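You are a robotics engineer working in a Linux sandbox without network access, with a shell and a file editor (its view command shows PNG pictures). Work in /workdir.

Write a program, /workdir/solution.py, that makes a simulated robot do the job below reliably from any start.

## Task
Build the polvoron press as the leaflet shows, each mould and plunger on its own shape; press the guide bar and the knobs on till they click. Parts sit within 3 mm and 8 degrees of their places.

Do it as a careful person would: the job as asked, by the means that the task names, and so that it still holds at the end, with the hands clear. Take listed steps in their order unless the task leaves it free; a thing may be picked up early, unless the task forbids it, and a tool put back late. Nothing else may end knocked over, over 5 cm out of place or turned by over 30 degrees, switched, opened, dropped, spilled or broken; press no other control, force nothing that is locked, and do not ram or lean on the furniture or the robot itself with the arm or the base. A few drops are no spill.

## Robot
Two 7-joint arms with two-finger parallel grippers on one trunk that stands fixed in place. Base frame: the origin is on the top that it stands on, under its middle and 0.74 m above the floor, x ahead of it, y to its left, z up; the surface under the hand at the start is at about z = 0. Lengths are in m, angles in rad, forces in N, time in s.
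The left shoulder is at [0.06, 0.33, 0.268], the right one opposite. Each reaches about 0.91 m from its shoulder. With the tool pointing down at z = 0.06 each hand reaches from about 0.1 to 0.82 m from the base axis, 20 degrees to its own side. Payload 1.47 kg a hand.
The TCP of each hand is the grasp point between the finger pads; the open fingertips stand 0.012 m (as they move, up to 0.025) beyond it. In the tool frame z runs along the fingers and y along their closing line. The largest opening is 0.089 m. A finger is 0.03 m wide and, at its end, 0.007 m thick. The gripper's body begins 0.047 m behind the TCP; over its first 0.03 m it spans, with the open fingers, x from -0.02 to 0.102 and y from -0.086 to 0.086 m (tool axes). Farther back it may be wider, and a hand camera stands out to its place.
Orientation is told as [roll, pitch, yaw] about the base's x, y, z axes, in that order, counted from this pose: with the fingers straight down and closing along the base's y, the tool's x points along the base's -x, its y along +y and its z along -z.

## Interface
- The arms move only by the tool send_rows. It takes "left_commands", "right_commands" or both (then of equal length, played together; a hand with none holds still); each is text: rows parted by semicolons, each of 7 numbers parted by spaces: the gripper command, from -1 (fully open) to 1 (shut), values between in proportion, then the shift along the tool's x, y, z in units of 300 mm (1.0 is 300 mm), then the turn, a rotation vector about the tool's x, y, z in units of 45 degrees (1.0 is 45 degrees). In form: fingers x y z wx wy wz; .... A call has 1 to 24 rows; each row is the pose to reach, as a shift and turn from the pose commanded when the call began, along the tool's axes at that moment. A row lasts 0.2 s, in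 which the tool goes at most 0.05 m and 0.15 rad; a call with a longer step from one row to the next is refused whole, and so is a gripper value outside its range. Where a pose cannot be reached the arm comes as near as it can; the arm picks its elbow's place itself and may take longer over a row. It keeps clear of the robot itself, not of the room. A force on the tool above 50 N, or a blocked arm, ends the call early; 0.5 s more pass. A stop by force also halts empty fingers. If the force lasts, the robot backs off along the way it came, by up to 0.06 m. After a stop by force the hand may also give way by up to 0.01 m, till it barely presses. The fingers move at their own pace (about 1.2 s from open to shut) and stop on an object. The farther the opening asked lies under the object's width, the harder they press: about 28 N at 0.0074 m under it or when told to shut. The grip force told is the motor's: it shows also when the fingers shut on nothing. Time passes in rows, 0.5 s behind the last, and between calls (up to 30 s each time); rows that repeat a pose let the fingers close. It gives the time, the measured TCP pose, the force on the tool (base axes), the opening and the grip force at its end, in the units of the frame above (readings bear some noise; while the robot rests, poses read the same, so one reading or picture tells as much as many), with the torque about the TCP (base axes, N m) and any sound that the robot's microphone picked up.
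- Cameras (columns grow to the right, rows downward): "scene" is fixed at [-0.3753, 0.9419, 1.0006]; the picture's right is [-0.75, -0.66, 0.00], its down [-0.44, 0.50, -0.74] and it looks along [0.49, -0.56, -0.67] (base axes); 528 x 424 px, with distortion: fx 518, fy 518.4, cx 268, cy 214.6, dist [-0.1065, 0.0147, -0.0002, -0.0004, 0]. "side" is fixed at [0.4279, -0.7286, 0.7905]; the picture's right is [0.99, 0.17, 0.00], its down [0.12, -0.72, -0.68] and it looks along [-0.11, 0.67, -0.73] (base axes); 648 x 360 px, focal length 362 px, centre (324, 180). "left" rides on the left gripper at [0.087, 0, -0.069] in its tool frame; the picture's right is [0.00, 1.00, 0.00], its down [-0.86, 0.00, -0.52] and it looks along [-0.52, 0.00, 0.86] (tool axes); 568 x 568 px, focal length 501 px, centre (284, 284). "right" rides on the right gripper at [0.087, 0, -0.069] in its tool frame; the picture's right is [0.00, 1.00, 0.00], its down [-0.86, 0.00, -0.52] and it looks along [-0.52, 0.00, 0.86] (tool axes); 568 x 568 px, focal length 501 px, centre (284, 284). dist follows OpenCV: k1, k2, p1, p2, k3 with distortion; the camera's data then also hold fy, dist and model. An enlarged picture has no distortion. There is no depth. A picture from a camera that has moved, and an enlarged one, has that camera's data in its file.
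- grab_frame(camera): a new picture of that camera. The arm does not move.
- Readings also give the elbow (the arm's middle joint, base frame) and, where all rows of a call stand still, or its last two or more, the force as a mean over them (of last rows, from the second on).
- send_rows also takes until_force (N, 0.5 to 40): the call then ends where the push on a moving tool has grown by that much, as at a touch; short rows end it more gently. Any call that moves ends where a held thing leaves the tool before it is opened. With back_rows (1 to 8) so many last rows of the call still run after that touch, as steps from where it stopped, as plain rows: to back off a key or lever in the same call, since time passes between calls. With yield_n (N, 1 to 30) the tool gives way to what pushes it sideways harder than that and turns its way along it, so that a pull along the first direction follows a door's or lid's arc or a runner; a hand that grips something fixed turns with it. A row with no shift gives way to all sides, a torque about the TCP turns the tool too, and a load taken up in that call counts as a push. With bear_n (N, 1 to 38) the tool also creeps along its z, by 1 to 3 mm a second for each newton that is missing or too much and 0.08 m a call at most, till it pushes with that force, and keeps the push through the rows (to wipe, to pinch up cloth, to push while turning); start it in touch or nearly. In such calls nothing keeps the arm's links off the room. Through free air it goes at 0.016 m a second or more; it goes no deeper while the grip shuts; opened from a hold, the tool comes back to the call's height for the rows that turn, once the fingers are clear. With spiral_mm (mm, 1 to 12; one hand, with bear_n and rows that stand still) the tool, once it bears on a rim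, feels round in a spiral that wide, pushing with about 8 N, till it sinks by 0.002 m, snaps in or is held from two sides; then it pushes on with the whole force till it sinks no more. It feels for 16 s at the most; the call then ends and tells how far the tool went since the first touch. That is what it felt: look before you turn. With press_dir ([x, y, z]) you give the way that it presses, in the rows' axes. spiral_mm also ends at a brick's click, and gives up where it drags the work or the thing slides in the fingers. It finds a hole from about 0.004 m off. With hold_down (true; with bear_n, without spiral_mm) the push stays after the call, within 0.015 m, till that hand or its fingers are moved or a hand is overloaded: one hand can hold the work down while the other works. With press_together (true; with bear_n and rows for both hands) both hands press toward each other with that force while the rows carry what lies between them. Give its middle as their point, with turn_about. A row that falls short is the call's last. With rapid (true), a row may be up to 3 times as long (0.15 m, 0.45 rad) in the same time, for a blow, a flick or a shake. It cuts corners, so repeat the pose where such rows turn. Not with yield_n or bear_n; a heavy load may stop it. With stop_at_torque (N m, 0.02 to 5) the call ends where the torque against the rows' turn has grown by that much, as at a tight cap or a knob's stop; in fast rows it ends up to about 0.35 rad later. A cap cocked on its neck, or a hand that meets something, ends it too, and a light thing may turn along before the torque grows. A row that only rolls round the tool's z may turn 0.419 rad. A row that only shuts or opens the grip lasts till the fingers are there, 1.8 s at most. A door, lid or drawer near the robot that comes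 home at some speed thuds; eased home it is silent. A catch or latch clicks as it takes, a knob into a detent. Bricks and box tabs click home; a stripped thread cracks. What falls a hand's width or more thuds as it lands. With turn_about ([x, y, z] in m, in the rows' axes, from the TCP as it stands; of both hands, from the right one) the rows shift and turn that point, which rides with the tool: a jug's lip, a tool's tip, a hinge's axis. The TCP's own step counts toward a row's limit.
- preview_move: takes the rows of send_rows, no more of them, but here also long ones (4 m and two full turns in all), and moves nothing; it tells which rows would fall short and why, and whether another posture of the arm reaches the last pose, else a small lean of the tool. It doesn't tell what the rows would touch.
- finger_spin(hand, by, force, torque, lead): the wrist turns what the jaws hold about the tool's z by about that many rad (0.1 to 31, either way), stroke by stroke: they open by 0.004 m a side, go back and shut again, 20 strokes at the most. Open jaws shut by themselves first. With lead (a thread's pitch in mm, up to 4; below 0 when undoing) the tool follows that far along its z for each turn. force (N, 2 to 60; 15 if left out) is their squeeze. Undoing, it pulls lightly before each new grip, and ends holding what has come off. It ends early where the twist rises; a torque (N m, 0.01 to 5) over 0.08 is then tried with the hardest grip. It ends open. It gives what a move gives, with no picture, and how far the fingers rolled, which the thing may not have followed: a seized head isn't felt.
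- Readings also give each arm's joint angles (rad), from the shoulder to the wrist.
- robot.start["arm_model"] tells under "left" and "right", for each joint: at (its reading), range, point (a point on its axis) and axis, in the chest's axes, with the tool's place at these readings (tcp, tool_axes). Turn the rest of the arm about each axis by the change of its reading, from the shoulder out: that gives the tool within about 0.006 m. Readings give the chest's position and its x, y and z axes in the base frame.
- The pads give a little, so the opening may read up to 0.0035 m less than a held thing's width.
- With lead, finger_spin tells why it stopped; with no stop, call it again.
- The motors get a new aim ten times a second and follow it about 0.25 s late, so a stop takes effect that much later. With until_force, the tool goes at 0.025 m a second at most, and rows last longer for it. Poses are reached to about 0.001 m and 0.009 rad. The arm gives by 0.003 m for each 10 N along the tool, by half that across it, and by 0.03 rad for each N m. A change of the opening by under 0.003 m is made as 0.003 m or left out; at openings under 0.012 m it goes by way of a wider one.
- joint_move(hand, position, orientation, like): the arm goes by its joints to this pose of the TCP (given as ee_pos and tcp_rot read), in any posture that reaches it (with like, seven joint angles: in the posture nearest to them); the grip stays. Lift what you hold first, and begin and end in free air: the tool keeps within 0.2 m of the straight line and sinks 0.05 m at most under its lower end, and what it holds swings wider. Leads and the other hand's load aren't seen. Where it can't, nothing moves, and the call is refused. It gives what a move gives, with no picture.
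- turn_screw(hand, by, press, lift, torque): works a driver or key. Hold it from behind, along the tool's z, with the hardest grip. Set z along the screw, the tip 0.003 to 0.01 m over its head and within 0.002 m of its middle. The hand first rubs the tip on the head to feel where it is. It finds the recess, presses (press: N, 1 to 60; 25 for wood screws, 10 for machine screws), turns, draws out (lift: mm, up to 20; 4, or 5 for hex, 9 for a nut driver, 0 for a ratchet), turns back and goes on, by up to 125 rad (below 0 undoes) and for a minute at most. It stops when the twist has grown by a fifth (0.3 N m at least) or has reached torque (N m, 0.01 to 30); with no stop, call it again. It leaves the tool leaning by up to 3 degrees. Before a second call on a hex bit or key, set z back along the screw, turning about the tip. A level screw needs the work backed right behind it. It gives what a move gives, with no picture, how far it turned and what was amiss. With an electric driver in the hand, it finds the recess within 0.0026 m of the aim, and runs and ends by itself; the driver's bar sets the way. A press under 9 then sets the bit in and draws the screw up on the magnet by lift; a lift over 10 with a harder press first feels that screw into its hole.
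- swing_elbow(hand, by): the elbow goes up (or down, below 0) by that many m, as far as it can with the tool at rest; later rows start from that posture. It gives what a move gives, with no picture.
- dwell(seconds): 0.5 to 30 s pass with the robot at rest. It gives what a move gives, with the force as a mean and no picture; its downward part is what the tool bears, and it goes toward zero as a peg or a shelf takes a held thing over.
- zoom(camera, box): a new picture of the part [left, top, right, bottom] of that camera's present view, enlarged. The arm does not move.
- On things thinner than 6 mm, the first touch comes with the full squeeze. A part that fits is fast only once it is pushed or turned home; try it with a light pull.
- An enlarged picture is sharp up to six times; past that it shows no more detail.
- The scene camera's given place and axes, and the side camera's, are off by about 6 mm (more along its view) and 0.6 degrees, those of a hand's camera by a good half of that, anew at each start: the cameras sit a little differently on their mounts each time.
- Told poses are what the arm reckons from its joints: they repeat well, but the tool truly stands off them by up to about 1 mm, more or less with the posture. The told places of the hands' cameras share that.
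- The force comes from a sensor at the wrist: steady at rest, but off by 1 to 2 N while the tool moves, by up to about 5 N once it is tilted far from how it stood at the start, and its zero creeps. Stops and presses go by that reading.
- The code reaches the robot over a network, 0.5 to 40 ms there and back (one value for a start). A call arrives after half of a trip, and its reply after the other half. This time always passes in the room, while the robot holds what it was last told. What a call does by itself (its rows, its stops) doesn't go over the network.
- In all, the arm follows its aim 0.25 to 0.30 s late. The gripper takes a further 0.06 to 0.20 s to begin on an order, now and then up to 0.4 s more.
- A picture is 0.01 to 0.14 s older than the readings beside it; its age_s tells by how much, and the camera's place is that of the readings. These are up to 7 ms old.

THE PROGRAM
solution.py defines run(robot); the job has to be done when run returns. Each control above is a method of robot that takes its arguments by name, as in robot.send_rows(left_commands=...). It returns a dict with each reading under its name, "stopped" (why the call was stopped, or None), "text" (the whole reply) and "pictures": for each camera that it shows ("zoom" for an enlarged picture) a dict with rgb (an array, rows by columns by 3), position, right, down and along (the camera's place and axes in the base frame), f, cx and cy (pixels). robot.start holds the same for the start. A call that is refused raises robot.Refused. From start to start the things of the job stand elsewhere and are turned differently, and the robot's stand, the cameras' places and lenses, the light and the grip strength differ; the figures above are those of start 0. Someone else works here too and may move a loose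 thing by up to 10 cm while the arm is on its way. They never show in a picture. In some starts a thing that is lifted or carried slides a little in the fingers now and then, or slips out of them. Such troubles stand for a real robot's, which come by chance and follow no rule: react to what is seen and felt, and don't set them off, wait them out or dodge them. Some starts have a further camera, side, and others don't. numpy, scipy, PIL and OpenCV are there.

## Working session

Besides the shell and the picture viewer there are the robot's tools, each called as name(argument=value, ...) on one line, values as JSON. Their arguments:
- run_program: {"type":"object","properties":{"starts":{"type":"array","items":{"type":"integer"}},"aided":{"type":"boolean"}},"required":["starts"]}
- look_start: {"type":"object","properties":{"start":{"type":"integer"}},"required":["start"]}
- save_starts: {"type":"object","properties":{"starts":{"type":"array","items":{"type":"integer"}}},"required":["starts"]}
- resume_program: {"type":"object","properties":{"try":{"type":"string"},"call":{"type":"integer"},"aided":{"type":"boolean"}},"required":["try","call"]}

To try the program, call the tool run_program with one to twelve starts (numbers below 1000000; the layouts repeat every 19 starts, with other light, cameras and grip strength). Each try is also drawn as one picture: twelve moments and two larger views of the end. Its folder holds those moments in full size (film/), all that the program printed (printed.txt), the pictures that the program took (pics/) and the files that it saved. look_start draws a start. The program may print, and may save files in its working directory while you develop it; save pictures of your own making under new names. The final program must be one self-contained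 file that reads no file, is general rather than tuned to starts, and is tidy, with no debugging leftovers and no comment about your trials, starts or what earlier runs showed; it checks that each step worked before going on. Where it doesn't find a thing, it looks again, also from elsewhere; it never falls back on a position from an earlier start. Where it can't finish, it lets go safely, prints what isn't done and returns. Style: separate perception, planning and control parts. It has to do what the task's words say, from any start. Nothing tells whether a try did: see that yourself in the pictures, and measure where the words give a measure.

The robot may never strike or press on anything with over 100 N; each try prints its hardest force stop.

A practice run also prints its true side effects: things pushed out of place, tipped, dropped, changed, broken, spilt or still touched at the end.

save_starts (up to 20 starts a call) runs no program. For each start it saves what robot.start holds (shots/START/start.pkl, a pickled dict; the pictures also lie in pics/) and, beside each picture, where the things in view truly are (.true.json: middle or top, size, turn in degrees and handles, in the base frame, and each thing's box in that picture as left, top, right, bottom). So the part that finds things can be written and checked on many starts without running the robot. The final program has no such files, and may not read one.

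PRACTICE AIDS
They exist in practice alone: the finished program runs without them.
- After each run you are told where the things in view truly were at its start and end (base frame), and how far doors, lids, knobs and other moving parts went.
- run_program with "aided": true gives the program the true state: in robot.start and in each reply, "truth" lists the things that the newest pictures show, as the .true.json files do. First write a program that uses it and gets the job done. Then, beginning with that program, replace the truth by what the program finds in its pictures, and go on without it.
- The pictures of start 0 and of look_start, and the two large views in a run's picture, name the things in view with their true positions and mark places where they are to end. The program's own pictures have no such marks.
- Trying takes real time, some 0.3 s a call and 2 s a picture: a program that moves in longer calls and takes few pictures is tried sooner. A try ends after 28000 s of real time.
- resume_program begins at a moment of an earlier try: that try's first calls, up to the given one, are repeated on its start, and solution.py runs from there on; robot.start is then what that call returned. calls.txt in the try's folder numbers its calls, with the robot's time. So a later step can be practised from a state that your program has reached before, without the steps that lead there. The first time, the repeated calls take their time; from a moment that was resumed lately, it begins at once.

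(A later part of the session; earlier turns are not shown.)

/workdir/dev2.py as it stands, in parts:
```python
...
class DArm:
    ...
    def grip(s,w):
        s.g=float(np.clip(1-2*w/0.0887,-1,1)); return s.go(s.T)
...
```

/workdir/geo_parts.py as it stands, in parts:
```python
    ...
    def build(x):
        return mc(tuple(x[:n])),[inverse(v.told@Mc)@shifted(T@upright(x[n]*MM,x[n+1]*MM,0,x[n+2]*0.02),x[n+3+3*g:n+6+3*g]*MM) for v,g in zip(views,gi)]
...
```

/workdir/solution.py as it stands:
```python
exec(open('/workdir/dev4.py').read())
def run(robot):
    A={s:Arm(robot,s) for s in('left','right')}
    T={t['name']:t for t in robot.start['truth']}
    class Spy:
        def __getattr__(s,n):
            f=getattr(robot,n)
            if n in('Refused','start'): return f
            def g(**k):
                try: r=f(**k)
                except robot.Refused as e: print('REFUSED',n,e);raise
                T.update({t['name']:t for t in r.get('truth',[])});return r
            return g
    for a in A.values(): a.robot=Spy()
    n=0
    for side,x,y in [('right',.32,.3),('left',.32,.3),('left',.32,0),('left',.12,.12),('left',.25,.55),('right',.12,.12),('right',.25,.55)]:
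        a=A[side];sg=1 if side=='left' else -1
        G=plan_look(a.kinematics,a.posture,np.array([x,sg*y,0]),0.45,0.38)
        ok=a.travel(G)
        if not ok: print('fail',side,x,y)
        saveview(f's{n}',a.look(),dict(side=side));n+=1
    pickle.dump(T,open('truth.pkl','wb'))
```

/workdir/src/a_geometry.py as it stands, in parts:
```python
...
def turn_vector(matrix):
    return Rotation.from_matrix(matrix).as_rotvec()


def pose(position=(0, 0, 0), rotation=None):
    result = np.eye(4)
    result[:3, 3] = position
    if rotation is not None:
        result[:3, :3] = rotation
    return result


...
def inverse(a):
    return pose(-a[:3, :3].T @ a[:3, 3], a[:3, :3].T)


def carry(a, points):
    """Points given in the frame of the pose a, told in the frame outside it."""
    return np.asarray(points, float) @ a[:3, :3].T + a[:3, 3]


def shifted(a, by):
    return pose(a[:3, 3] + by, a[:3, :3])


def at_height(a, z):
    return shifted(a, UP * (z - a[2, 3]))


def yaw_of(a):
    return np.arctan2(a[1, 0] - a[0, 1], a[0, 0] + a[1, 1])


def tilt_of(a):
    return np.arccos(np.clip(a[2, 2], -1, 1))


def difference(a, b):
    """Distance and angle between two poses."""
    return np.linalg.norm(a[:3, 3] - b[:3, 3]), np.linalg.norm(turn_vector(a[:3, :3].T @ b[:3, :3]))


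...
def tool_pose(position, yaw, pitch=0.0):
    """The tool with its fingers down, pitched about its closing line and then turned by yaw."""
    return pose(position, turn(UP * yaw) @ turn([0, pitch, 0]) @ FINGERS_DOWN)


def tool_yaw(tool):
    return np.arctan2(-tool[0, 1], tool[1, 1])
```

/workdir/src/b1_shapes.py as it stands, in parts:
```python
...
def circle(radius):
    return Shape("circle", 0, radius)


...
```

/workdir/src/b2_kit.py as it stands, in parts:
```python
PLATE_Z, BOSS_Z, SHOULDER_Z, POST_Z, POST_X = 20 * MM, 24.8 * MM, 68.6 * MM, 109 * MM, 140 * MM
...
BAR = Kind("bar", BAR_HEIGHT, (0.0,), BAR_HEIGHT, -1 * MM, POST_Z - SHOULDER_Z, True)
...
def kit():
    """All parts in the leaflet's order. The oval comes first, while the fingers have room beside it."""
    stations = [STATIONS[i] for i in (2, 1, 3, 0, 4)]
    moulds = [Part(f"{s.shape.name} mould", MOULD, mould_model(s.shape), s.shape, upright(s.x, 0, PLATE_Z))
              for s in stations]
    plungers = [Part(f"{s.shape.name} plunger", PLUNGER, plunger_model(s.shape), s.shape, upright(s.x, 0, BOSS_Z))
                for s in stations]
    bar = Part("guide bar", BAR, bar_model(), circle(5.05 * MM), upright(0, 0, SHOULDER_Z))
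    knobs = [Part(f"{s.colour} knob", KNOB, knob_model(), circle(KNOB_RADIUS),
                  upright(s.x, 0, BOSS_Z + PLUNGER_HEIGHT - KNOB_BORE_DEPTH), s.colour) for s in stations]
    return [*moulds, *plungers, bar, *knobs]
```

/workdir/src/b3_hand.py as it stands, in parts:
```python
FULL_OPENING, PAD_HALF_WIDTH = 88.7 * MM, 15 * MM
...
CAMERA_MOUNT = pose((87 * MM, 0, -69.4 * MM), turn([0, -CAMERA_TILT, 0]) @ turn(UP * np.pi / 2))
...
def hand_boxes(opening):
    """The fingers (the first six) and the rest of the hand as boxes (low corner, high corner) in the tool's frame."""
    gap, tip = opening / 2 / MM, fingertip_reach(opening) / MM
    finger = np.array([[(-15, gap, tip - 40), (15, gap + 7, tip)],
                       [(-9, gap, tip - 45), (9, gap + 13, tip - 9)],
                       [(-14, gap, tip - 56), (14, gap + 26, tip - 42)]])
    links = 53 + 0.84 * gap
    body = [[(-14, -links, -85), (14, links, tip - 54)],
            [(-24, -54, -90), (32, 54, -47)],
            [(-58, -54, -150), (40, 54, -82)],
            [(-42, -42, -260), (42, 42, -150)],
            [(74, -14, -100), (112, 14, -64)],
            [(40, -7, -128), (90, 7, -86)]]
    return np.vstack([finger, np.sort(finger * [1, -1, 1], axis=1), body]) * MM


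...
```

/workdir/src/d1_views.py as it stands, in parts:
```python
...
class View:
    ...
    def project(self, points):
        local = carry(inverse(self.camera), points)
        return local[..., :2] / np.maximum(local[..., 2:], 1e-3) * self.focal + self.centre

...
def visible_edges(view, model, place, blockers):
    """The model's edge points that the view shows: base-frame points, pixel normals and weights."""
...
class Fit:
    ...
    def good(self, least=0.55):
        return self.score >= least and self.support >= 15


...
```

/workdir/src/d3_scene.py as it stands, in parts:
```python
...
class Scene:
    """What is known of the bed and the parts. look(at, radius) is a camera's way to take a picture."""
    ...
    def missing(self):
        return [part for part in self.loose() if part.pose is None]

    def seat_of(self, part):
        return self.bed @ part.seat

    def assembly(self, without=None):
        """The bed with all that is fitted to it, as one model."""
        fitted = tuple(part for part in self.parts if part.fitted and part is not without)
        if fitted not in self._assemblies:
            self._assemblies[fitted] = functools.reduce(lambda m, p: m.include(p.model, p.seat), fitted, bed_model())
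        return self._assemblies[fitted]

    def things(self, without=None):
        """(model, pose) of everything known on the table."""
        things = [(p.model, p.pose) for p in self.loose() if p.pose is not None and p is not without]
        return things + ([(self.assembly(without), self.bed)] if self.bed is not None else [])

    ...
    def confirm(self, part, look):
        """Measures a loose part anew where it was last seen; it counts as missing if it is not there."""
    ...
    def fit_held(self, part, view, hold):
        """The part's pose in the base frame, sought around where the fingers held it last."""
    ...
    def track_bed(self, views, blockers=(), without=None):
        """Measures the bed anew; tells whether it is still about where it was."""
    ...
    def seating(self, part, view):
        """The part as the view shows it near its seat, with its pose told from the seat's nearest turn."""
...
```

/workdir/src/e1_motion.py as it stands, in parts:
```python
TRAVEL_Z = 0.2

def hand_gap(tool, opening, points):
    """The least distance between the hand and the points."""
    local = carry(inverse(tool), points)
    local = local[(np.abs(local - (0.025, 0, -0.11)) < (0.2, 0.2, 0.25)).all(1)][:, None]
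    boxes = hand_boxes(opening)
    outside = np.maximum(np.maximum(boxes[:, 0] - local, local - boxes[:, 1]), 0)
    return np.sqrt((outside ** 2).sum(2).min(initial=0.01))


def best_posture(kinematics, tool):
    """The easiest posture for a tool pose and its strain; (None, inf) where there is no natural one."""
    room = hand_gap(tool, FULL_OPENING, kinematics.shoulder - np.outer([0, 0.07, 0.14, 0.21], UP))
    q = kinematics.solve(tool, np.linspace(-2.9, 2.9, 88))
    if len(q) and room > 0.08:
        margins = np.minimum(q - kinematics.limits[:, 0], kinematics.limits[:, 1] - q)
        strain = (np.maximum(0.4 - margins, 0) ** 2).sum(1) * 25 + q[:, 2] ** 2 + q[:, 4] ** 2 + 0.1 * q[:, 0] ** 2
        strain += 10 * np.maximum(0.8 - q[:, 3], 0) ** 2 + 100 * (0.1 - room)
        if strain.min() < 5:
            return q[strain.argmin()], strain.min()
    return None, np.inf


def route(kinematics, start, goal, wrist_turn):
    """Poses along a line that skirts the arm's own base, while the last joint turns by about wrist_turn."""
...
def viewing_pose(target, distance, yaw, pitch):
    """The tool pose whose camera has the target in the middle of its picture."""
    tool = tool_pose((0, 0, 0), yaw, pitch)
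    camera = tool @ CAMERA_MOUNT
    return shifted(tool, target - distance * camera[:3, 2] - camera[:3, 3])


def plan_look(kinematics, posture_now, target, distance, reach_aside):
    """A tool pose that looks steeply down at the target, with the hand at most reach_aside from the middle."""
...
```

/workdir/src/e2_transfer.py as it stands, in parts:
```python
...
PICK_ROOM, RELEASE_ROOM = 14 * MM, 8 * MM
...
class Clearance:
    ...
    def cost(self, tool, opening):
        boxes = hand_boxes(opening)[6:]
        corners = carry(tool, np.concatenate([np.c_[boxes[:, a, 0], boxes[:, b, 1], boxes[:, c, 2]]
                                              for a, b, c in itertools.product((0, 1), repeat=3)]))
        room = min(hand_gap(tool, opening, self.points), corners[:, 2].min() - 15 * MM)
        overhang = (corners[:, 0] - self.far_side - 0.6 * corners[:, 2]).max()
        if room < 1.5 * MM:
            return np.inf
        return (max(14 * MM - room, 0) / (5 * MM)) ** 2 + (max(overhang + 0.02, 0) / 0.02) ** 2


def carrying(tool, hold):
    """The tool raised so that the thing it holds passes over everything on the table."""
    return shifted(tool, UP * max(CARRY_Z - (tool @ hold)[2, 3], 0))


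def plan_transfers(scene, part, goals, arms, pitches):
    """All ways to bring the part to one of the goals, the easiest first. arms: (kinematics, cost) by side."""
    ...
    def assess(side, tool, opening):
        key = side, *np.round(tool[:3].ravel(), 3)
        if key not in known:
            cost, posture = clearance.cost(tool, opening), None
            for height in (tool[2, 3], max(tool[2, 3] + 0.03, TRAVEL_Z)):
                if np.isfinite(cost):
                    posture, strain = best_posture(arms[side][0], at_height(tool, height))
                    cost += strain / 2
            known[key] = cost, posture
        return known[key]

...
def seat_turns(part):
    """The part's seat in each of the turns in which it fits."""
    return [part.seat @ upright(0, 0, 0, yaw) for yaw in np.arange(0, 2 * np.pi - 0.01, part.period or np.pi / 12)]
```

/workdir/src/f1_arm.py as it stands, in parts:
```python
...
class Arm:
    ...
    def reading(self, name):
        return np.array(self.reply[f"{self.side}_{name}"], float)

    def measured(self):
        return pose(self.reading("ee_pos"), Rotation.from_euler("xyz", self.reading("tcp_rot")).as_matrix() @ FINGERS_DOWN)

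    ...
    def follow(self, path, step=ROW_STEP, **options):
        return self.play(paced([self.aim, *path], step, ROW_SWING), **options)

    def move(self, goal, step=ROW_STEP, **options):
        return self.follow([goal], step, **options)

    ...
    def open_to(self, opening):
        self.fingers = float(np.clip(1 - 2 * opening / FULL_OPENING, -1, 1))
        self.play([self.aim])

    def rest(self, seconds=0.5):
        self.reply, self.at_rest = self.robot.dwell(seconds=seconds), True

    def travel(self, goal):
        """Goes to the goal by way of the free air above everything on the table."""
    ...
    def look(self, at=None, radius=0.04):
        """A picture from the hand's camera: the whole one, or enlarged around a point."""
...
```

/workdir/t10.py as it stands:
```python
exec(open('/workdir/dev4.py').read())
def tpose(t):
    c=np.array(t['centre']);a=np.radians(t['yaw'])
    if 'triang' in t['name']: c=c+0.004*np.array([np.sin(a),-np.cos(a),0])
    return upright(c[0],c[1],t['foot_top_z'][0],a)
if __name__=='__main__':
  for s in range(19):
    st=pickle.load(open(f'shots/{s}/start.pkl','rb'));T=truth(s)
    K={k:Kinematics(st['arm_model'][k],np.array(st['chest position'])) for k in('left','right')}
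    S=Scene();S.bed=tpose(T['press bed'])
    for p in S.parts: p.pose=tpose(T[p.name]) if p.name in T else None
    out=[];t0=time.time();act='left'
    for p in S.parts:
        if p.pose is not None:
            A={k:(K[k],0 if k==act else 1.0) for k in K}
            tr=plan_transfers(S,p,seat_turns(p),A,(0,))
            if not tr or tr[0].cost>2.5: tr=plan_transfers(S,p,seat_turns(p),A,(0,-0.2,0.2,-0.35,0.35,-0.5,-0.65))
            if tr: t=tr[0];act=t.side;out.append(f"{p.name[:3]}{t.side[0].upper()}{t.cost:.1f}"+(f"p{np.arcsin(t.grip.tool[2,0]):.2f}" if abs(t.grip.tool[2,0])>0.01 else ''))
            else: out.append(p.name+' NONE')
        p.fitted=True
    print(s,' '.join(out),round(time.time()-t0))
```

```bash
cd /workdir; python3 - <<'E'
p='/workdir/src/e1_motion.py';s=open(p).read()
s=s.replace('''def hand_gap(tool, opening, points):
    """The least distance between the hand and the points."""''','''def hand_gaps(tool, opening, points):
    """The least distance from each of the hand's boxes to the points, up to 0.1 m."""''')
s=s.replace("np.sqrt((outside ** 2).sum(2).min(initial=0.01))","np.sqrt((outside ** 2).sum(2).min(0, initial=0.01))")
s=s.replace("room = hand_gap(tool, FULL_OPENING, kinematics.shoulder - np.outer([0, 0.07, 0.14, 0.21], UP))","room = hand_gaps(tool, FULL_OPENING, kinematics.shoulder - np.outer([0, 0.07, 0.14, 0.21], UP)).min()")
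s+='''

def plan_parking(kinematics, busy, reach_aside):
    """Where a hand waits: folded in, and as far from the busy points as the free room allows."""
    outward = np.sign(kinematics.shoulder[1])
    spots = [kinematics.shoulder + (0.23 * np.cos(a), 0.23 * np.sin(a) * outward, 0.07) for a in np.arange(5) * 0.35]
    spots = spots[:1] + [spot for spot in spots[1:] if abs(spot[1]) + 0.09 < reach_aside]
    return tool_pose(max(spots, key=lambda spot: min(distance_to(spot, busy), 0.42)), np.pi)


def distance_to(point, others):
    return min(np.hypot(*(point[:2] - other[:2])) for other in others)
'''
open(p,'w').write(s)
p='/workdir/src/e2_transfer.py';s=open(p).read()
s=s.replace('''        room = min(hand_gap(tool, opening, self.points), corners[:, 2].min() - 15 * MM)
''','''        gaps = hand_gaps(tool, opening, self.points)
        fingers, body = gaps[:4].min(), min(gaps[4:].min(), corners[:, 2].min() - 15 * MM)
''').replace('''        if room < 1.5 * MM:
            return np.inf
        return (max(14 * MM - room, 0) / (5 * MM)) ** 2 + (max(overhang + 0.02, 0) / 0.02) ** 2
''','''        if min(fingers, body) < 1.5 * MM:
            return np.inf
        shortfalls = (6 * MM - fingers) / (2 * MM), (15 * MM - body) / (6 * MM), (overhang + 0.02) / 0.02
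        return (np.maximum(shortfalls, 0) ** 2).sum()
''').replace('''            cost, posture = clearance.cost(tool, opening), None
''','''            others = [kinematics.shoulder for name, (kinematics, _) in arms.items() if name != side]
            crowding = max(0.45 - distance_to(tool[:3, 3], others), 0) / 0.13
            cost, posture = clearance.cost(tool, opening) + crowding ** 2, None
''')
open(p,'w').write(s)
p='/workdir/src/b3_hand.py';s=open(p).read()
s=s.replace("[(-24, -54, -90), (32, 54, -47)],","[(-21, -52, -65), (31, 52, -47)],\n            [(-27, -54, -90), (34, 54, -62)],")
s=s.replace("    return np.vstack([finger, np.sort(finger * [1, -1, 1], axis=1), body]) * MM","    fingers = np.stack([finger, np.sort(finger * [1, -1, 1], axis=1)], 1).reshape(-1, 2, 3)\n    return np.vstack([fingers, body]) * MM")
s=s.replace('''"""The fingers (the first six) and the rest of the hand as boxes (low corner, high corner) in the tool's frame."""''','''"""The hand as boxes (low corner, high corner) in the tool's frame: pads, their backs, knuckles, then the rest."""''')
open(p,'w').write(s)
p='/workdir/src/b2_kit.py';s=open(p).read()
s=s.replace("The oval comes first, while the fingers have room beside it.","The oval and the six-sided one lead, while the fingers have room beside them.").replace("(2, 1, 3, 0, 4)","(2, 4, 0, 3, 1)")
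open(p,'w').write(s)
E
python3 t10.py
cat > src/g_job.py <<'E'
class Setback(Exception):
    """A step did not work out; the part is looked for and tried again."""


SURVEY_SPOTS = (("right", 0.32, 0.3), ("left", 0.32, 0.3), ("left", 0.32, 0.0), ("right", 0.3, 0.52),
                ("left", 0.3, 0.52), ("left", 0.12, 0.14), ("right", 0.12, 0.14), ("left", 0.15, 0.55),
                ("right", 0.15, 0.55), ("left", 0.45, 0.2), ("right", 0.45, 0.2))
PITCHES = (0, -0.2, 0.2, -0.35, 0.35, -0.5, -0.65)


class Job:
    def __init__(self, robot):
        self.arms = {side: Arm(robot, side) for side in ("left", "right")}
        self.arm = self.arms["left"]
        self.scene = Scene()

    # ---- getting about ----

    def reach_aside(self, arm):
        """How far to its own side a hand may go: not much beyond where things were seen to stand."""
        outward = np.sign(arm.kinematics.shoulder[1])
        return max([0.38] + [outward * place[1, 3] + 0.15 for _, place in self.scene.things()])

    def engage(self, side, busy):
        """Makes this arm the working one, and takes the other out of the way of the busy points."""
        self.arm = self.arms[side]
        other = next(arm for arm in self.arms.values() if arm is not self.arm)
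        if distance_to(other.aim[:3, 3], busy) < 0.42:
            parking = plan_parking(other.kinematics, busy, self.reach_aside(other))
            if difference(parking, other.aim)[0] > 0.03:
                other.travel(parking)
        return self.arm

    def look_at(self, side, target, distance):
        arm = self.engage(side, [target])
        tool = plan_look(arm.kinematics, arm.posture, target, distance, self.reach_aside(arm))
        if tool is None:
            return False
        arm.open_to(FULL_OPENING)
        return arm.travel(tool)

    # ---- finding things ----

    def survey(self, done):
        for side, x, y in SURVEY_SPOTS:
            if not done() and self.look_at(side, np.array([x, y if side == "left" else -y, 0]), 0.45):
                self.scene.survey(self.arm.look)

    def calibrate(self, side):
        scene, views = self.scene, []
        arm = self.engage(side, [carry(scene.bed, [x, 0, 0]) for x in (-0.1, 0.1)])
        middle = carry(scene.bed, UP * PLATE_Z)
        bearing = np.arctan2(*(middle - arm.kinematics.shoulder)[1::-1])
        for yaw, pitch in ((0.8, 0.1), (2.3, 0.45), (3.9, 0.0), (5.5, 0.3)):
            if arm.travel(viewing_pose(middle, 0.32, bearing + yaw, pitch)):
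                views += [arm.look(carry(scene.bed, [x, -0.01, PLATE_Z]), 0.06) for x in (-0.085, 0.085)]
        arm.mount, scene.bed, agreement = calibrate(scene.assembly(), at_height(scene.bed, 0), views)
        log('calibrated', side, len(views), agreement, desc(scene.bed), (inverse(CAMERA_MOUNT) @ arm.mount)[:3, 3] * 1000, turn_vector((inverse(CAMERA_MOUNT) @ arm.mount)[:3, :3]) * 1000)

    def find(self, part, around):
        """Looks for a part around a point, then everywhere."""
        if around is not None:
            side = min(self.arms, key=lambda name: distance_to(self.arms[name].kinematics.shoulder, [around]))
            if self.look_at(side, around * [1, 1, 0], 0.42):
                self.scene.survey(self.arm.look)
        self.survey(lambda: part.pose is not None)

    # ---- one part ----

    def choose(self, part):
        arms = {side: (arm.kinematics, 0.0 if arm is self.arm else 1.0) for side, arm in self.arms.items()}
        transfers = plan_transfers(self.scene, part, seat_turns(part), arms, PITCHES[:1])
        if not transfers or transfers[0].cost > 2.5:
            transfers = plan_transfers(self.scene, part, seat_turns(part), arms, PITCHES)
        return transfers

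    def approach(self, part):
        scene = self.scene
        transfers = self.choose(part)
        if not transfers:
            raise Setback("no way to take it")
        transfer = transfers[0]
        pick, place = part.pose @ transfer.grip.tool, scene.bed @ transfer.goal @ transfer.grip.tool
        log('plan', part.name, transfer.side, round(transfer.cost, 2), desc(part.pose), np.degrees(tool_yaw(pick)).round(), np.degrees(tool_yaw(place)).round())
        arm = self.engage(transfer.side, [pick[:3, 3], place[:3, 3]])
        if not arm.travel(at_height(pick, TRAVEL_Z)):
            raise Setback("the way to it is blocked")
        arm.open_to(transfer.grip.width + PICK_ROOM)
        before = part.pose
        if not scene.confirm(part, arm.look):
            raise Setback("it is not where it was")
        log('  confirm', desc(part.pose))
        return transfer

    def pick(self, part, grip):
        arm = self.arm
        above = part.kind.height - part.kind.fingertip_z + 12 * MM
        arm.move(shifted(part.pose @ grip.tool, UP * (above + 10 * MM)))
        if not self.scene.confirm(part, arm.look):
            raise Setback("it is not where it was")
        log('  confirm', desc(part.pose))
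        tool = part.pose @ grip.tool
        arm.move(shifted(tool, UP * above))
        arm.move(tool, 5 * MM, until_force=5)
        log('  down', (arm.aim[:3, 3] - tool[:3, 3]) * 1000, arm.reply['stopped'])
        arm.open_to(0)
        log('  grip', arm.opening, grip.width, arm.reading('grasp_force'))
        if abs(arm.opening - grip.width) > 4 * MM:
            raise Setback("the fingers did not get it")
        return inverse(arm.aim) @ part.pose

    def check_hold(self):
        if self.arm.opening < 5 * MM:
            raise Setback("it slipped out of the fingers")

    def carry_over(self, part, hold, goal):
        arm = self.arm
        arm.move(carrying(arm.aim, hold))
        self.check_hold()
        above = carrying(self.scene.bed @ goal @ inverse(hold), hold)
        posture, _ = best_posture(arm.kinematics, above)
        ok = arm.follow(route(arm.kinematics, arm.aim, above, posture[6] - arm.posture[6]))
        log('  carried', ok, arm.posture, posture)
        self.check_hold()

    def line_up(self, part, hold, goal):
        arm, scene = self.arm, self.scene
        for gap in (None, 15 * MM, 3 * MM, 3 * MM):
            if gap:
                tool = scene.bed @ shifted(goal, UP * (part.kind.entry + gap)) @ inverse(hold)
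                if gap < 10 * MM:
                    arm.move(tool, 5 * MM, until_force=6)
                else:
                    arm.move(tool)
                self.check_hold()
            close = arm.look((arm.aim @ hold)[:3, 3] + UP * part.kind.outline_z / 2, 0.065 if part.kind is BAR else 0.04)
            held = scene.fit_held(part, close, hold)
            moved = inverse(close.tool @ hold) @ held.pose
            if held.good(0.5):
                hold = inverse(close.tool) @ held.pose
            wide = arm.look()
            bed = scene.track_bed([wide, close], [(part.model, close.tool @ hold)])
            error = inverse(scene.bed @ goal) @ arm.aim @ hold
            log('  line', gap, 'held', round(held.score, 2), desc(moved), '| bed', round(bed.score, 2), desc(scene.bed), '| err', desc(error))
            snap('line', close, [(part.model, held.pose)], [(scene.assembly(), scene.bed)])
            if gap == 3 * MM and np.hypot(*error[:2, 3]) < 0.35 * MM:
                break
        return hold

    def insert(self, part, hold, goal):
        arm = self.arm
        tool = self.scene.bed @ goal @ inverse(hold)
        arm.move(at_height(tool, arm.aim[2, 3]))
        for _ in range(4):
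            arm.move(at_height(arm.aim, tool[2, 3] - 2 * MM), 4 * MM, until_force=8)
            arm.rest()
            left = arm.measured()[2, 3] - tool[2, 3]
            log('  insert', round(left * 1000, 1), arm.reading('mean force'))
            force = arm.reading("mean force")
            if left < 1.2 * MM or np.hypot(*force[:2]) < 1.5:
                break
            arm.move(shifted(arm.aim, force * [0.15 * MM, 0.15 * MM, 0.3 * MM]))
        if part.kind.clicks:
            for n in (15, 12, 12):
                arm.move(shifted(arm.aim, -UP * 12 * MM), 2 * MM, until_force=n)
                arm.rest()
                log('  press', round((arm.measured()[2, 3] - tool[2, 3]) * 1000, 1), arm.reading('mean force'))
                view = arm.look(part.pose[:3, 3] * 0 + (arm.aim @ hold)[:3, 3], 0.05)
                held = self.scene.fit_held(part, view, hold)
                log('    part at', round(held.score, 2), desc(inverse(self.scene.bed @ goal) @ held.pose))
                arm.aim = arm.measured()

    def release(self, part, grip):
        arm = self.arm
        arm.open_to(grip.width + RELEASE_ROOM)
        arm.move(shifted(arm.aim, UP * (part.kind.height - part.kind.fingertip_z + 25 * MM)))

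    def verify(self, part):
        view = self.arm.look(self.scene.seat_of(part)[:3, 3] + UP * part.kind.height / 2, 0.06)
        fit = self.scene.seating(part, view)
        log('  seated', round(fit.score, 2), round(fit.support), desc(fit.pose))
        snap('seated', view, [(part.model, self.scene.seat_of(part) @ fit.pose)], [])
        part.fitted = True

    def fit(self, part):
        transfer = self.approach(part)
        hold = self.pick(part, transfer.grip)
        self.carry_over(part, hold, transfer.goal)
        hold = self.line_up(part, hold, transfer.goal)
        self.insert(part, hold, transfer.goal)
        self.release(part, transfer.grip)
        self.verify(part)

    def run(self):
        scene = self.scene
        self.survey(lambda: scene.bed is not None and not scene.missing())
        log('survey', [(p.name, desc(p.pose) if p.pose is not None else None) for p in scene.parts])
        for side in ("right", "left"):
            self.calibrate(side)
        for part in scene.parts:
            for attempt in range(3):
                around = None if part.pose is None else part.pose[:3, 3]
                try:
                    if part.pose is None:
                        raise Setback("it was not found")
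                    self.fit(part)
                    break
                except Setback as setback:
                    log('SETBACK', part.name, setback)
                    self.arm.open_to(0.05)
                    part.pose = None
                    self.find(part, around)
        self.arm.move(at_height(self.arm.aim, 0.25))


def run(robot):
    Job(robot).run()
E
cat > devtail.py <<'E'


# ---- development hooks ----
import pickle, time
np.set_printoptions(precision=2, suppress=True, linewidth=200)
_log = open('log.txt', 'w'); _state = {'t': 0, 'n': 0, 'calls': 0}
def log(*a): print(f"[{_state['t']:.0f}s c{_state['calls']}]", *a, file=_log, flush=True)
def desc(P): return '(%.1f %.1f %.1f y%.1f t%.1f)' % (*(P[:3, 3] * 1000), np.degrees(yaw_of(P)), np.degrees(tilt_of(P)))
def snap(name, v, items, others):
    _state['n'] += 1; name = f"v{_state['n']:03d}_{name}"
    cv2.imwrite(name + '.png', v.rgb[:, :, ::-1])
    pickle.dump(dict(tool=v.tool, camera=v.camera, opening=v.opening, f=v.focal, c=v.centre, extra=[P for _, P in items + others]), open(name + '.pkl', 'wb'))
    im = v.rgb[:, :, ::-1].copy()
    for group, colour, blockers in ((items, (0, 255, 0), ()), (others, (255, 255, 0), items)):
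        for M, P in group:
            for u in v.project(visible_edges(v, M, P, blockers)[0]): cv2.circle(im, tuple(np.round(u * 16).astype(int)), 16, colour, -1, cv2.LINE_AA, 4)
    cv2.imwrite(name + '_d.jpg', im)
class Spy:
    def __init__(s, r): s.r = r; s.start = r.start; s.Refused = r.Refused; s.known = set(r.start) | {'truth'}
    def __getattr__(s, n):
        f = getattr(s.r, n)
        def g(**k):
            try: r = f(**k)
            except s.r.Refused as e: log('REFUSED', n, e); raise
            _state['t'] = r.get('time_s', _state['t']); _state['calls'] += 1
            if n not in ('zoom', 'grab_frame'):
                ex = {a: b for a, b in r.items() if a not in s.known and 'allow' not in a and 'mean force' not in a and 'changed by as much' not in str(b)}
                if ex: log('   *', n, str(ex)[:400])
            return r
        return g
_run = run
def run(robot): _run(Spy(robot))
E
cat > build.sh <<'E'
#!/bin/bash
# build.sh dev|final
cd /workdir; python3 - "$1" <<'P'
import glob,sys
s='\n\n'.join(open(f).read().rstrip('\n')+'\n' for f in sorted(glob.glob('src/*.py')))
if sys.argv[1]=='dev': s+=open('devtail.py').read()
open('solution.py','w').write(s)
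P
python3 -c "compile(open('/workdir/solution.py').read(),'s','exec')"
E
chmod +x build.sh; ./build.sh dev
```

```text
0 ovaL0.1 sixL2.4p-0.20 rouL1.4 triL0.5 squL1.8 ovaR4.4p-0.50 sixR0.9 rouR0.8 triR0.5 squR0.8 yelL1.2 purL0.2 redL0.6 greL1.0 bluL2.5p-0.35 5
1 ovaL1.3 sixL2.3 rouR2.4 triR0.7 squR1.5 ovaR1.8 sixR3.7p-0.50 rouR0.7 triR0.6 squR0.6 yelR0.6 purL1.2 redR1.7 greL2.1 bluL2.6p-0.20 5
2 ovaL0.6 sixL3.9p-0.20 rouL1.5 triR1.9 squR1.3 ovaR3.9p-0.50 sixR0.5 rouR0.5 triR2.5 squR0.8 yelL1.6 purL1.5 redL0.1 greL2.0 bluL3.5p-0.50 5
3 ovaR1.5 sixR2.1 rouR2.4 triL2.8 squR1.7 ovaR2.2p-0.20 sixR0.9 rouR1.1 triR0.5 squR0.8 yelL2.2 purL0.4 redL2.3 greL1.7 bluL4.1p-0.35 6
4 ovaL0.2 sixL3.3p-0.20 rouL0.9 triL0.9 squL1.1 ovaL1.7 sixL1.8 rouL0.8 triL1.2 squL0.6 yelL0.1 purL0.8 redL0.1 greL0.3 bluL0.3 3
5 ovaL0.8 sixL2.5p-0.20 rouL2.0 triL0.7 squL1.5 ovaR2.9p-0.20 sixR1.1 rouR1.0 triR0.5 squR2.3 yelL1.2 purL0.3 redL0.2 greL1.2 bluL2.7p-0.35 5
6 ovaL0.6 sixL2.6p-0.20 rouL2.4 triL0.3 squL2.8p-0.35 sixL1.6 rouR4.1p0.20 triR0.6 squR1.0 guiR0.3 yelL1.3 purL0.6 redL0.1 greL1.2 bluL2.6p-0.35 5
7 ovaL0.4 sixL2.0p-0.20 rouL1.2 triL0.2 squL4.2p-0.35 ovaL1.5 sixL1.1 rouL0.5 triL0.8 squL0.6 yelL0.1 purL0.4 redL0.2 greL0.1 bluL0.2 3
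8 ovaL1.5 sixL2.0p-0.20 rouR2.5p-0.20 triL1.7 squL2.1 ovaR2.5p-0.20 sixR0.5 rouR1.7 triR0.6 squR0.9 yelL2.2 purL0.4 redL2.6 greL1.6 bluL5.4p-0.50 8
9 ovaL2.2 sixL2.1 rouL2.8 triL0.4 squL1.6 ovaR3.0p-0.20 sixR0.5 rouR0.7 triR0.6 squR0.5 yelL1.6 purL0.2 redL1.8 greL1.3 bluL4.7p-0.50 6
10 ovaL2.4 sixR3.2p-0.20 rouR1.1 triR1.5 squR1.4 ovaR2.3p-0.20 sixR2.3p-0.20 rouR1.9 triR1.5 squR0.5 yelR0.2 purR2.4p-0.20 redR0.4 greR2.5 bluL5.4p-0.50 8
11 ovaR1.3 sixR2.0p-0.20 rouR1.9p-0.20 triR0.9 squR2.7 ovaR2.6p-0.35 sixR0.8 rouR2.1 triR0.5 squR1.1 yelR0.2 purR1.1 redR1.3 greR1.9 bluR6.4 7
12 ovaR1.4 sixL3.6p-0.20 rouL1.9 triL0.5 squL0.8 ovaR3.7p-0.20 sixR0.5 rouR2.9p-0.20 triR0.8 squR1.0 yelL1.4 purL0.2 redL1.1 greL1.2 bluL3.8p-0.50 7
13 ovaL1.5 sixR2.7p-0.20 rouR2.0 triR1.0 squR1.0 ovaR2.5p-0.20 sixR1.5 rouR2.9p0.20 triR0.5 squR0.5 yelL1.3 purL1.2 redL0.3 greL1.7 bluL2.4p-0.35 8
14 ovaL0.4 sixL2.6p-0.20 rouL2.1 triL1.1 squL2.8p-0.35 ovaR4.6p-0.50 sixR0.6 rouR1.1 triR0.5 squL1.6 yelL0.1 purL0.6 redL0.1 greL1.2 bluL2.1p-0.35 6
15 ovaL1.3 sixL2.3p-0.20 rouR2.6p-0.20 triL1.8 squL4.6p0.20 ovaR4.8p-0.35 sixR1.6 rouR1.8p-0.20 triR0.7 squR0.9 yelL2.2 purL1.5 redL3.0 greL2.5p-0.20 bluL4.6p-0.35 12
16 ovaL1.2 sixL2.9p-0.20 rouL1.5 triL3.1p-0.20 squL1.2 ovaR3.2p-0.20 sixR0.8 rouR3.3p-0.20 triR0.7 squR0.7 yelL2.1 purL1.7 redL0.5 greL2.4 bluL4.2p-0.50 7
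17 ovaL0.7 sixR2.5p-0.20 rouR1.4 triL2.4 squL2.3p-0.20 ovaR4.2p-0.20 sixR0.5 rouR1.3 triR2.2 squR1.6 yelL1.4 purL1.2 redL0.2 greL1.8 bluL3.9p-0.50 6
18 ovaL2.4p-0.20 sixL4.1p-0.20 rouL1.7 triL1.1 squL1.1 ovaR4.1p-0.50 sixR0.4 rouR2.1 triR2.9p0.35 squR0.7 yelL2.1 purL2.0 redL0.2 greL2.8p-0.35 bluL3.7p-0.50 8
```

run_program(starts=[25], aided=true)

```text
start 25: the program ran to its end; ended at 651 s after 681 calls; force stops 0; side effects: none; picture: runs/009_start25/film.png
truly, at the start (base frame, m): press bed middle [0.361, -0.009, 0.055], turned -88.0 degrees; round mould middle [0.254, 0.207, 0.016], turned 158.0 degrees; round plunger middle [0.249, -0.337, 0.043], turned 162.0 degrees; square mould middle [0.217, 0.272, 0.016], turned 175.0 degrees; square plunger middle [0.311, -0.23, 0.043], turned -116.0 degrees; oval mould middle [0.453, 0.229, 0.016], turned -67.0 degrees; oval plunger middle [0.142, -0.229, 0.039], turned -38.0 degrees; triangular mould middle [0.383, 0.235, 0.016], turned -46.0 degrees; triangular plunger middle [0.375, -0.327, 0.043], turned 143.0 degrees; six-sided mould middle [0.305, 0.31, 0.016], turned -75.0 degrees; six-sided plunger middle [0.402, -0.267, 0.043], turned -85.0 degrees; red knob middle [0.411, 0.388, 0.014], turned -90.0 degrees; blue knob middle [0.22, 0.353, 0.014], turned -32.0 degrees; yellow knob middle [0.467, 0.388, 0.014], turned -90.0 degrees; green knob middle [0.299, 0.388, 0.014], turned -90.0 degrees; purple knob middle [0.355, 0.388, 0.014], turned -90.0 degrees
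truly, at the end (base frame, m): press bed middle [0.361, -0.01, 0.055], turned -88.0 degrees; round mould middle [0.357, 0.094, 0.032], turned 158.0 degrees; round plunger middle [0.356, 0.094, 0.064], turned -135.0 degrees; square mould middle [0.359, 0.042, 0.032], turned 92.0 degrees; square plunger middle [0.359, 0.043, 0.064], turned -89.0 degrees; oval mould middle [0.36, -0.01, 0.032], turned -87.0 degrees; oval plunger middle [0.36, -0.01, 0.064], turned -87.0 degrees; triangular mould middle [0.366, -0.062, 0.032], turned -88.0 degrees; triangular plunger middle [0.36, -0.065, 0.064], turned 152.0 degrees; six-sided mould middle [0.364, -0.114, 0.032], turned -27.0 degrees; six-sided plunger middle [0.365, -0.113, 0.064], turned -28.0 degrees; red knob middle [0.356, 0.094, 0.103], turned -131.0 degrees; blue knob middle [0.359, 0.042, 0.104], turned -89.0 degrees; yellow knob middle [0.36, -0.01, 0.103], turned -145.0 degrees; green knob middle [0.361, -0.062, 0.103], turned -161.0 degrees; purple knob middle [0.364, -0.113, 0.104], turned -159.0 degrees
```

```bash
cd /workdir; cut -c1-330 runs/009_start25/log.txt | head -120
```

```text
[25s c33] survey [('oval mould', '(449.4 230.7 8.9 y112.8 t0.0)'), ('six-sided mould', '(301.6 311.9 9.3 y44.9 t0.0)'), ('round mould', '(250.6 209.1 9.0 y0.0 t0.0)'), ('triangular mould', '(376.5 233.8 8.8 y73.4 t0.0)'), ('square mould', '(213.6 274.0 8.9 y85.3 t0.0)'), ('oval plunger', '(143.8 -230.0 1.5 y142.5 t0.1)'), ('six-
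[45s c50] calibrated right 8 0.9377285531754253 (360.5 -10.5 0.4 y-87.4 t0.1) [-3.16 -1.76 -0.28] [-0.78  4.96 -4.12]
[64s c67] calibrated left 8 0.861807527056509 (360.4 -9.5 -0.1 y-87.5 t0.1) [1.67 1.81 5.35] [ -4.58  -0.99 -10.52]
[64s c67] plan oval mould left 0.3 (449.4 230.7 8.9 y112.8 t0.0) -157.0 -177.0
[70s c71]   confirm (452.4 229.3 3.7 y113.3 t0.0)
[72s c74]   confirm (452.2 228.9 3.5 y113.3 t0.0)
[75s c76]   down [0. 0. 0.] None
[76s c77]   grip 0.0319 0.032196937320495445 28.0
[79s c79]   carried True [ 0.49  0.04  0.35  2.2  -0.01  0.91  0.89] [ 0.44  0.03  0.4   2.21 -0.01  0.9   0.9 ]
[80s c82]   line None held 0.97 (-0.0 -0.5 0.0 y0.7 t0.6) | bed 0.89 (359.8 -9.3 -0.2 y-87.4 t0.0) | err (-0.9 -1.8 109.5 y0.7 t0.3)
[82s c86]   line 0.015 held 0.95 (0.1 -0.1 0.1 y0.1 t0.3) | bed 0.89 (360.0 -9.5 -0.2 y-87.5 t0.0) | err (0.6 -0.5 20.0 y0.3 t0.5)
[84s c90]   line 0.003 held 0.97 (0.0 0.0 0.0 y0.0 t0.0) | bed 0.88 (359.9 -9.7 -0.4 y-87.4 t0.0) | err (0.2 -0.6 7.7 y-0.1 t0.2)
[86s c94]   line 0.003 held 0.97 (0.0 0.0 -0.0 y0.0 t0.0) | bed 0.91 (359.9 -9.6 -0.4 y-87.4 t0.0) | err (0.5 0.5 7.5 y-0.1 t0.1)
[90s c97]   insert 0.6 [-1.7   1.49  5.33]
[93s c101]   seated 0.88 100 (0.1 0.1 0.1 y-0.6 t0.4)
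[93s c101] plan six-sided mould left 2.61 (301.6 311.9 9.3 y44.9 t0.0) -165.0 -117.0
[98s c106]   confirm (303.9 310.7 3.6 y45.5 t0.0)
[100s c109]   confirm (304.0 310.0 3.6 y45.6 t0.0)
[103s c111]   down [0. 0. 0.] None
[105s c112]   grip 0.0367 0.037139976404206826 26.9
[108s c114]   carried True [0.48 0.27 0.45 1.96 0.09 0.86 1.95] [0.71 0.24 0.21 1.97 0.17 0.86 1.9 ]
[110s c117]   line None held 0.44 (10.9 -7.6 0.1 y-8.1 t7.8) | bed 0.82 (358.6 -9.6 -0.3 y-87.4 t0.0) | err (-0.5 -2.7 108.4 y-0.0 t0.3)
[112s c121]   line 0.015 held 0.5 (2.9 -0.9 -4.6 y-2.4 t3.0) | bed 0.87 (358.9 -9.9 0.1 y-87.4 t0.0) | err (0.5 0.2 19.5 y-0.0 t0.2)
[114s c125]   line 0.003 held 0.49 (0.3 -0.4 -5.5 y-5.6 t1.0) | bed 0.85 (359.2 -9.9 0.2 y-87.5 t0.0) | err (0.4 0.3 7.5 y0.1 t0.2)
[116s c129]   line 0.003 held 0.53 (1.0 -0.1 -5.2 y-3.9 t1.7) | bed 0.88 (359.4 -9.7 0.3 y-87.5 t0.0) | err (1.4 0.2 2.4 y-3.8 t1.8)
[119s c132]   insert 2.1 [-1.83  5.44  2.21]
[122s c135]   insert 2.1 [-0.26  2.92  1.01]
[125s c138]   insert 2.0 [-0.23  1.85  0.93]
[128s c141]   insert 2.0 [0.09 1.79 0.96]
[132s c146]   seated 0.93 100 (0.2 -0.2 -0.9 y3.4 t0.1)
[132s c146] plan round mould left 2.49 (250.6 209.1 9.0 y0.0 t0.0) 90.0 92.0
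[140s c151]   confirm (253.9 207.1 4.1 y0.0 t0.0)
[142s c154]   confirm (253.3 207.0 3.6 y0.0 t0.0)
[144s c156]   down [0. 0. 0.] None
[146s c157]   grip 0.0381 0.038197124120597864 27.7
[149s c159]   carried True [ 0.55 -0.21  0.12  2.48  0.04  0.87 -0.88] [ 0.46 -0.22  0.21  2.48  0.06  0.88 -0.9 ]
[150s c162]   line None held 0.98 (-0.1 0.4 -0.2 y-0.1 t0.5) | bed 0.93 (361.4 -9.1 0.0 y-87.5 t0.0) | err (-1.5 -0.6 109.1 y-0.0 t0.6)
[152s c166]   line 0.015 held 0.96 (-0.0 -0.1 0.1 y0.0 t0.0) | bed 0.87 (360.9 -9.4 -0.3 y-87.5 t0.0) | err (-0.3 1.3 20.1 y-0.0 t0.3)
[154s c170]   line 0.003 held 0.94 (0.0 0.0 -0.0 y-0.0 t0.0) | bed 0.93 (360.7 -9.4 -0.4 y-87.5 t0.0) | err (0.5 -0.1 7.5 y-0.1 t0.3)
[156s c174]   line 0.003 held 0.97 (0.0 -0.0 0.0 y-0.0 t0.0) | bed 0.95 (360.9 -9.5 -0.4 y-87.5 t0.0) | err (0.1 -0.2 8.0 y-0.1 t0.3)
[159s c177]   insert 0.1 [-1.38  0.3   5.09]
[163s c181]   seated 0.98 101 (0.1 0.3 0.1 y0.0 t0.4)
[163s c181] plan triangular mould left 0.31 (376.5 233.8 8.8 y73.4 t0.0) -47.0 -87.0
[171s c186]   confirm (379.6 231.6 3.9 y74.0 t0.0)
[173s c189]   confirm (379.4 231.9 3.5 y74.0 t0.0)
[176s c191]   down [0. 0. 0.] None
[178s c192]   grip 0.0381 0.03815841763172205 26.6
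[182s c194]   carried True [ 0.66  0.17  0.25  2.04 -0.05  0.94  2.55] [ 1.04  0.17 -0.14  2.04  0.03  0.94  2.5 ]
[182s c197]   line None held 0.46 (1.9 3.3 -12.2 y2.1 t8.5) | bed 0.75 (359.5 -10.1 -0.4 y-87.5 t0.0) | err (2.4 -0.6 110.1 y0.2 t0.2)
[186s c201]   line 0.015 held 0.33 (0.4 1.0 -13.1 y5.7 t1.0) | bed 0.77 (359.8 -10.1 -0.0 y-87.5 t0.0) | err (-0.5 -0.6 19.4 y0.1 t0.2)
[188s c205]   line 0.003 held 0.36 (-1.6 -2.2 -12.2 y-4.5 t12.6) | bed 0.83 (359.4 -10.1 -0.3 y-87.5 t0.0) | err (-0.5 -0.2 12.9 y-0.4 t0.3)
[190s c209]   line 0.003 held 0.35 (-0.0 0.7 -13.4 y2.2 t1.5) | bed 0.81 (359.6 -10.1 -0.2 y-87.4 t0.0) | err (-0.7 -0.3 12.9 y0.1 t0.2)
[194s c212]   insert 12.5 [-0.76 -0.25  0.87]
[196s c216]   seated 0.85 100 (-0.1 -0.2 -0.3 y0.5 t0.2)
[196s c216] plan square mould left 2.88 (213.6 274.0 8.9 y85.3 t0.0) 175.0 93.0
[203s c221]   confirm (216.1 272.7 3.7 y85.7 t0.0)
[206s c224]   confirm (215.8 272.1 3.6 y85.9 t0.0)
[208s c226]   down [0. 0. 0.] None
[210s c227]   grip 0.0347 0.035119981624824714 27.4
[214s c229]   carried True [ 0.59  0.11  0.29  2.08 -0.26  1.25 -0.52] [ 1.14  0.11 -0.27  2.09 -0.19  1.24 -0.57]
[215s c232]   line None held 0.94 (-0.0 0.3 -0.2 y0.3 t0.4) | bed 0.97 (360.8 -9.0 -0.8 y-87.7 t0.0) | err (-0.8 0.5 108.8 y0.6 t0.7)
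[218s c236]   line 0.015 held 0.96 (0.0 -0.2 0.1 y-0.1 t0.1) | bed 0.87 (360.4 -8.8 -0.9 y-87.6 t0.0) | err (0.4 -0.4 20.1 y-0.1 t0.4)
[220s c240]   line 0.003 held 0.95 (-0.0 -0.1 0.0 y-0.0 t0.0) | bed 0.92 (360.1 -9.5 -0.4 y-87.8 t0.0) | err (-0.2 0.5 7.5 y0.0 t0.4)
[222s c244]   line 0.003 held 0.92 (-0.0 0.1 -0.0 y0.0 t0.0) | bed 0.92 (360.1 -9.4 -0.3 y-87.8 t0.0) | err (0.0 0.5 7.5 y0.0 t0.2)
[225s c247]   insert 0.1 [-1.52  0.6   5.22]
[229s c251]   seated 0.99 99 (0.2 0.6 -0.3 y0.2 t0.4)
[229s c251] plan oval plunger right 4.43 (143.8 -230.0 1.5 y142.5 t0.1) -112.0 -163.0
[239s c257]   confirm (140.8 -228.5 1.8 y141.5 t0.1)
[241s c260]   confirm (140.9 -229.3 0.6 y142.8 t0.3)
[245s c262]   down [ 0.  0. -0.] None
[246s c263]   grip 0.0129 0.013000000000000001 27.9
[250s c265]   carried True [0.65 0.33 0.07 1.75 0.18 1.53 0.37] [0.66 0.32 0.05 1.75 0.18 1.53 0.37]
[251s c268]   line None held 0.99 (0.1 1.2 -0.4 y-0.2 t0.2) | bed 0.88 (359.0 -9.5 -0.6 y-87.3 t0.0) | err (0.4 0.8 104.3 y-0.5 t0.2)
[253s c272]   line 0.015 held 0.96 (0.0 0.0 -0.0 y-0.0 t0.0) | bed 0.84 (358.8 -10.1 -0.5 y-87.4 t0.0) | err (0.9 0.0 34.4 y0.1 t0.1)
[255s c276]   line 0.003 held 0.97 (0.0 -0.0 0.0 y-0.0 t0.0) | bed 0.88 (359.1 -10.2 -0.4 y-87.4 t0.0) | err (0.2 0.0 22.4 y0.1 t0.1)
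[259s c279]   insert -0.1 [-1.19 -1.31  5.29]
[263s c283]   seated 0.93 46 (-1.5 1.2 0.7 y-0.0 t0.8)
[263s c283] plan six-sided plunger right 0.73 (403.7 -266.2 3.8 y35.8 t0.1) 51.0 108.0
[269s c288]   confirm (402.7 -267.8 3.7 y36.0 t0.2)
[271s c291]   confirm (402.2 -267.7 4.0 y35.8 t0.2)
[275s c293]   down [0. 0. 0.] None
[277s c294]   grip 0.0129 0.013000000000000001 27.9
[280s c296]   carried True [ 0.4  -0.27  0.21  2.47  0.06  0.93  1.83] [ 0.69 -0.26 -0.07  2.47 -0.02  0.94  1.9 ]
[281s c299]   line None held 0.99 (0.1 -0.3 -0.1 y-0.1 t0.3) | bed 0.86 (359.3 -9.7 -0.1 y-87.2 t0.0) | err (-0.7 0.2 103.5 y-0.5 t0.1)
[283s c303]   line 0.015 held 0.8 (-0.1 0.0 -0.0 y0.0 t0.3) | bed 0.81 (359.6 -9.8 0.3 y-87.2 t0.0) | err (0.3 -0.2 34.2 y0.1 t0.3)
[286s c307]   line 0.003 held 0.79 (-0.2 -0.1 0.5 y-0.1 t0.3) | bed 0.83 (359.4 -10.0 0.4 y-87.3 t0.0) | err (0.1 -0.4 22.4 y-0.0 t0.1)
[288s c311]   line 0.003 held 0.78 (0.2 0.1 -0.5 y-0.0 t0.2) | bed 0.83 (359.4 -10.0 0.4 y-87.3 t0.0) | err (0.3 -0.3 21.8 y-0.0 t0.1)
[292s c314]   insert -0.7 [-0.8  -0.96  3.78]
[295s c318]   seated 0.99 46 (-0.1 0.1 -0.5 y0.0 t0.4)
[295s c318] plan round plunger right 3.04 (251.2 -337.0 4.6 y0.0 t0.1) 30.0 93.0
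[302s c323]   confirm (249.0 -337.9 4.7 y-0.0 t0.0)
[304s c326]   confirm (249.0 -337.9 4.2 y-0.0 t0.1)
[308s c328]   down [0. 0. 0.] None
[309s c329]   grip 0.0129 0.013000000000000001 28.3
[314s c331]   carried True [ 0.44  0.4   0.67  1.73 -0.35  1.29  2.75] [ 1.07  0.32 -0.07  1.75 -0.1   1.24  2.57]
[315s c334]   line None held 1.0 (0.4 -0.1 0.1 y-0.0 t0.3) | bed 0.97 (361.7 -10.3 -0.1 y-87.5 t0.0) | err (-0.7 1.9 104.3 y-0.0 t0.4)
[318s c338]   line 0.015 held 0.99 (0.1 0.1 -0.3 y0.0 t0.2) | bed 0.86 (361.9 -10.6 0.4 y-87.5 t0.0) | err (0.1 0.3 33.1 y-0.1 t0.3)
[320s c342]   line 0.003 held 0.97 (-0.0 -0.0 -0.0 y-0.1 t0.1) | bed 0.85 (361.8 -10.6 0.4 y-87.4 t0.0) | err (0.1 0.1 22.5 y-0.1 t0.5)
[325s c345]   insert -0.8 [-0.48 -1.13  4.12]
[329s c349]   seated 0.93 46 (0.1 0.9 0.4 y0.0 t0.2)
[329s c349] plan triangular plunger right 0.59 (378.9 -323.3 4.5 y22.8 t0.1) -127.0 -117.0
[337s c354]   confirm (376.1 -324.3 3.9 y23.1 t0.1)
[339s c357]   confirm (376.3 -323.9 4.3 y23.1 t0.1)
[343s c359]   down [0. 0. 0.] None
[344s c360]   grip 0.0129 0.013000000000000001 27.9
[348s c362]   carried True [ 0.33 -0.16  0.38  2.36  0.08  0.94 -0.43] [ 0.75 -0.15 -0.03  2.36 -0.    0.93 -0.37]
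[349s c365]   line None held 0.99 (-0.6 0.0 -0.5 y0.5 t0.5) | bed 0.91 (358.8 -10.3 -0.3 y-87.4 t0.0) | err (1.5 -3.1 105.0 y0.3 t0.4)
[353s c369]   line 0.015 held 1.0 (-0.0 -0.0 -0.0 y-0.0 t0.0) | bed 0.85 (358.6 -10.4 -0.2 y-87.2 t0.0) | err (0.0 0.8 33.5 y0.0 t0.2)
[355s c373]   line 0.003 held 0.98 (-0.1 -0.1 -0.2 y0.1 t0.1) | bed 0.87 (358.8 -10.6 -0.1 y-87.2 t0.0) | err (0.1 -0.4 22.9 y0.1 t0.4)
[358s c377]   line 0.003 held 1.0 (0.1 0.1 0.2 y-0.1 t0.1) | bed 0.89 (358.8 -10.4 -0.2 y-87.2 t0.0) | err (0.4 0.0 22.2 y0.1 t0.1)
[362s c380]   insert -0.2 [-1.   -0.42  3.97]
[366s c384]   seated 0.96 46 (-1.4 0.1 1.5 y-0.0 t0.2)
[366s c384] plan square plunger right 1.0 (312.2 -229.9 5.4 y64.4 t0.1) 94.0 123.0
[372s c389]   confirm (311.6 -230.8 4.9 y64.8 t0.1)
[374s c392]   confirm (311.6 -230.6 4.7 y64.8 t0.1)
[378s c394]   down [0. 0. 0.] None
[380s c395]   grip 0.0129 0.013000000000000001 27.2
[384s c397]   carried True [ 0.52  0.08  0.38  2.11 -0.03  0.96  1.92] [ 0.84  0.07  0.05  2.11 -0.    0.96  1.9 ]
[385s c400]   line None held 0.99 (0.4 -0.2 -0.4 y-0.4 t0.6) | bed 0.77 (361.2 -9.8 0.4 y-87.8 t0.0) | err (-0.5 3.7 101.8 y0.1 t0.7)
[388s c404]   line 0.015 held 1.0 (-0.0 -0.0 0.1 y-0.0 t0.0) | bed 0.78 (361.0 -10.2 0.1 y-87.8 t0.0) | err (-0.4 -0.5 34.8 y0.1 t0.0)
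```

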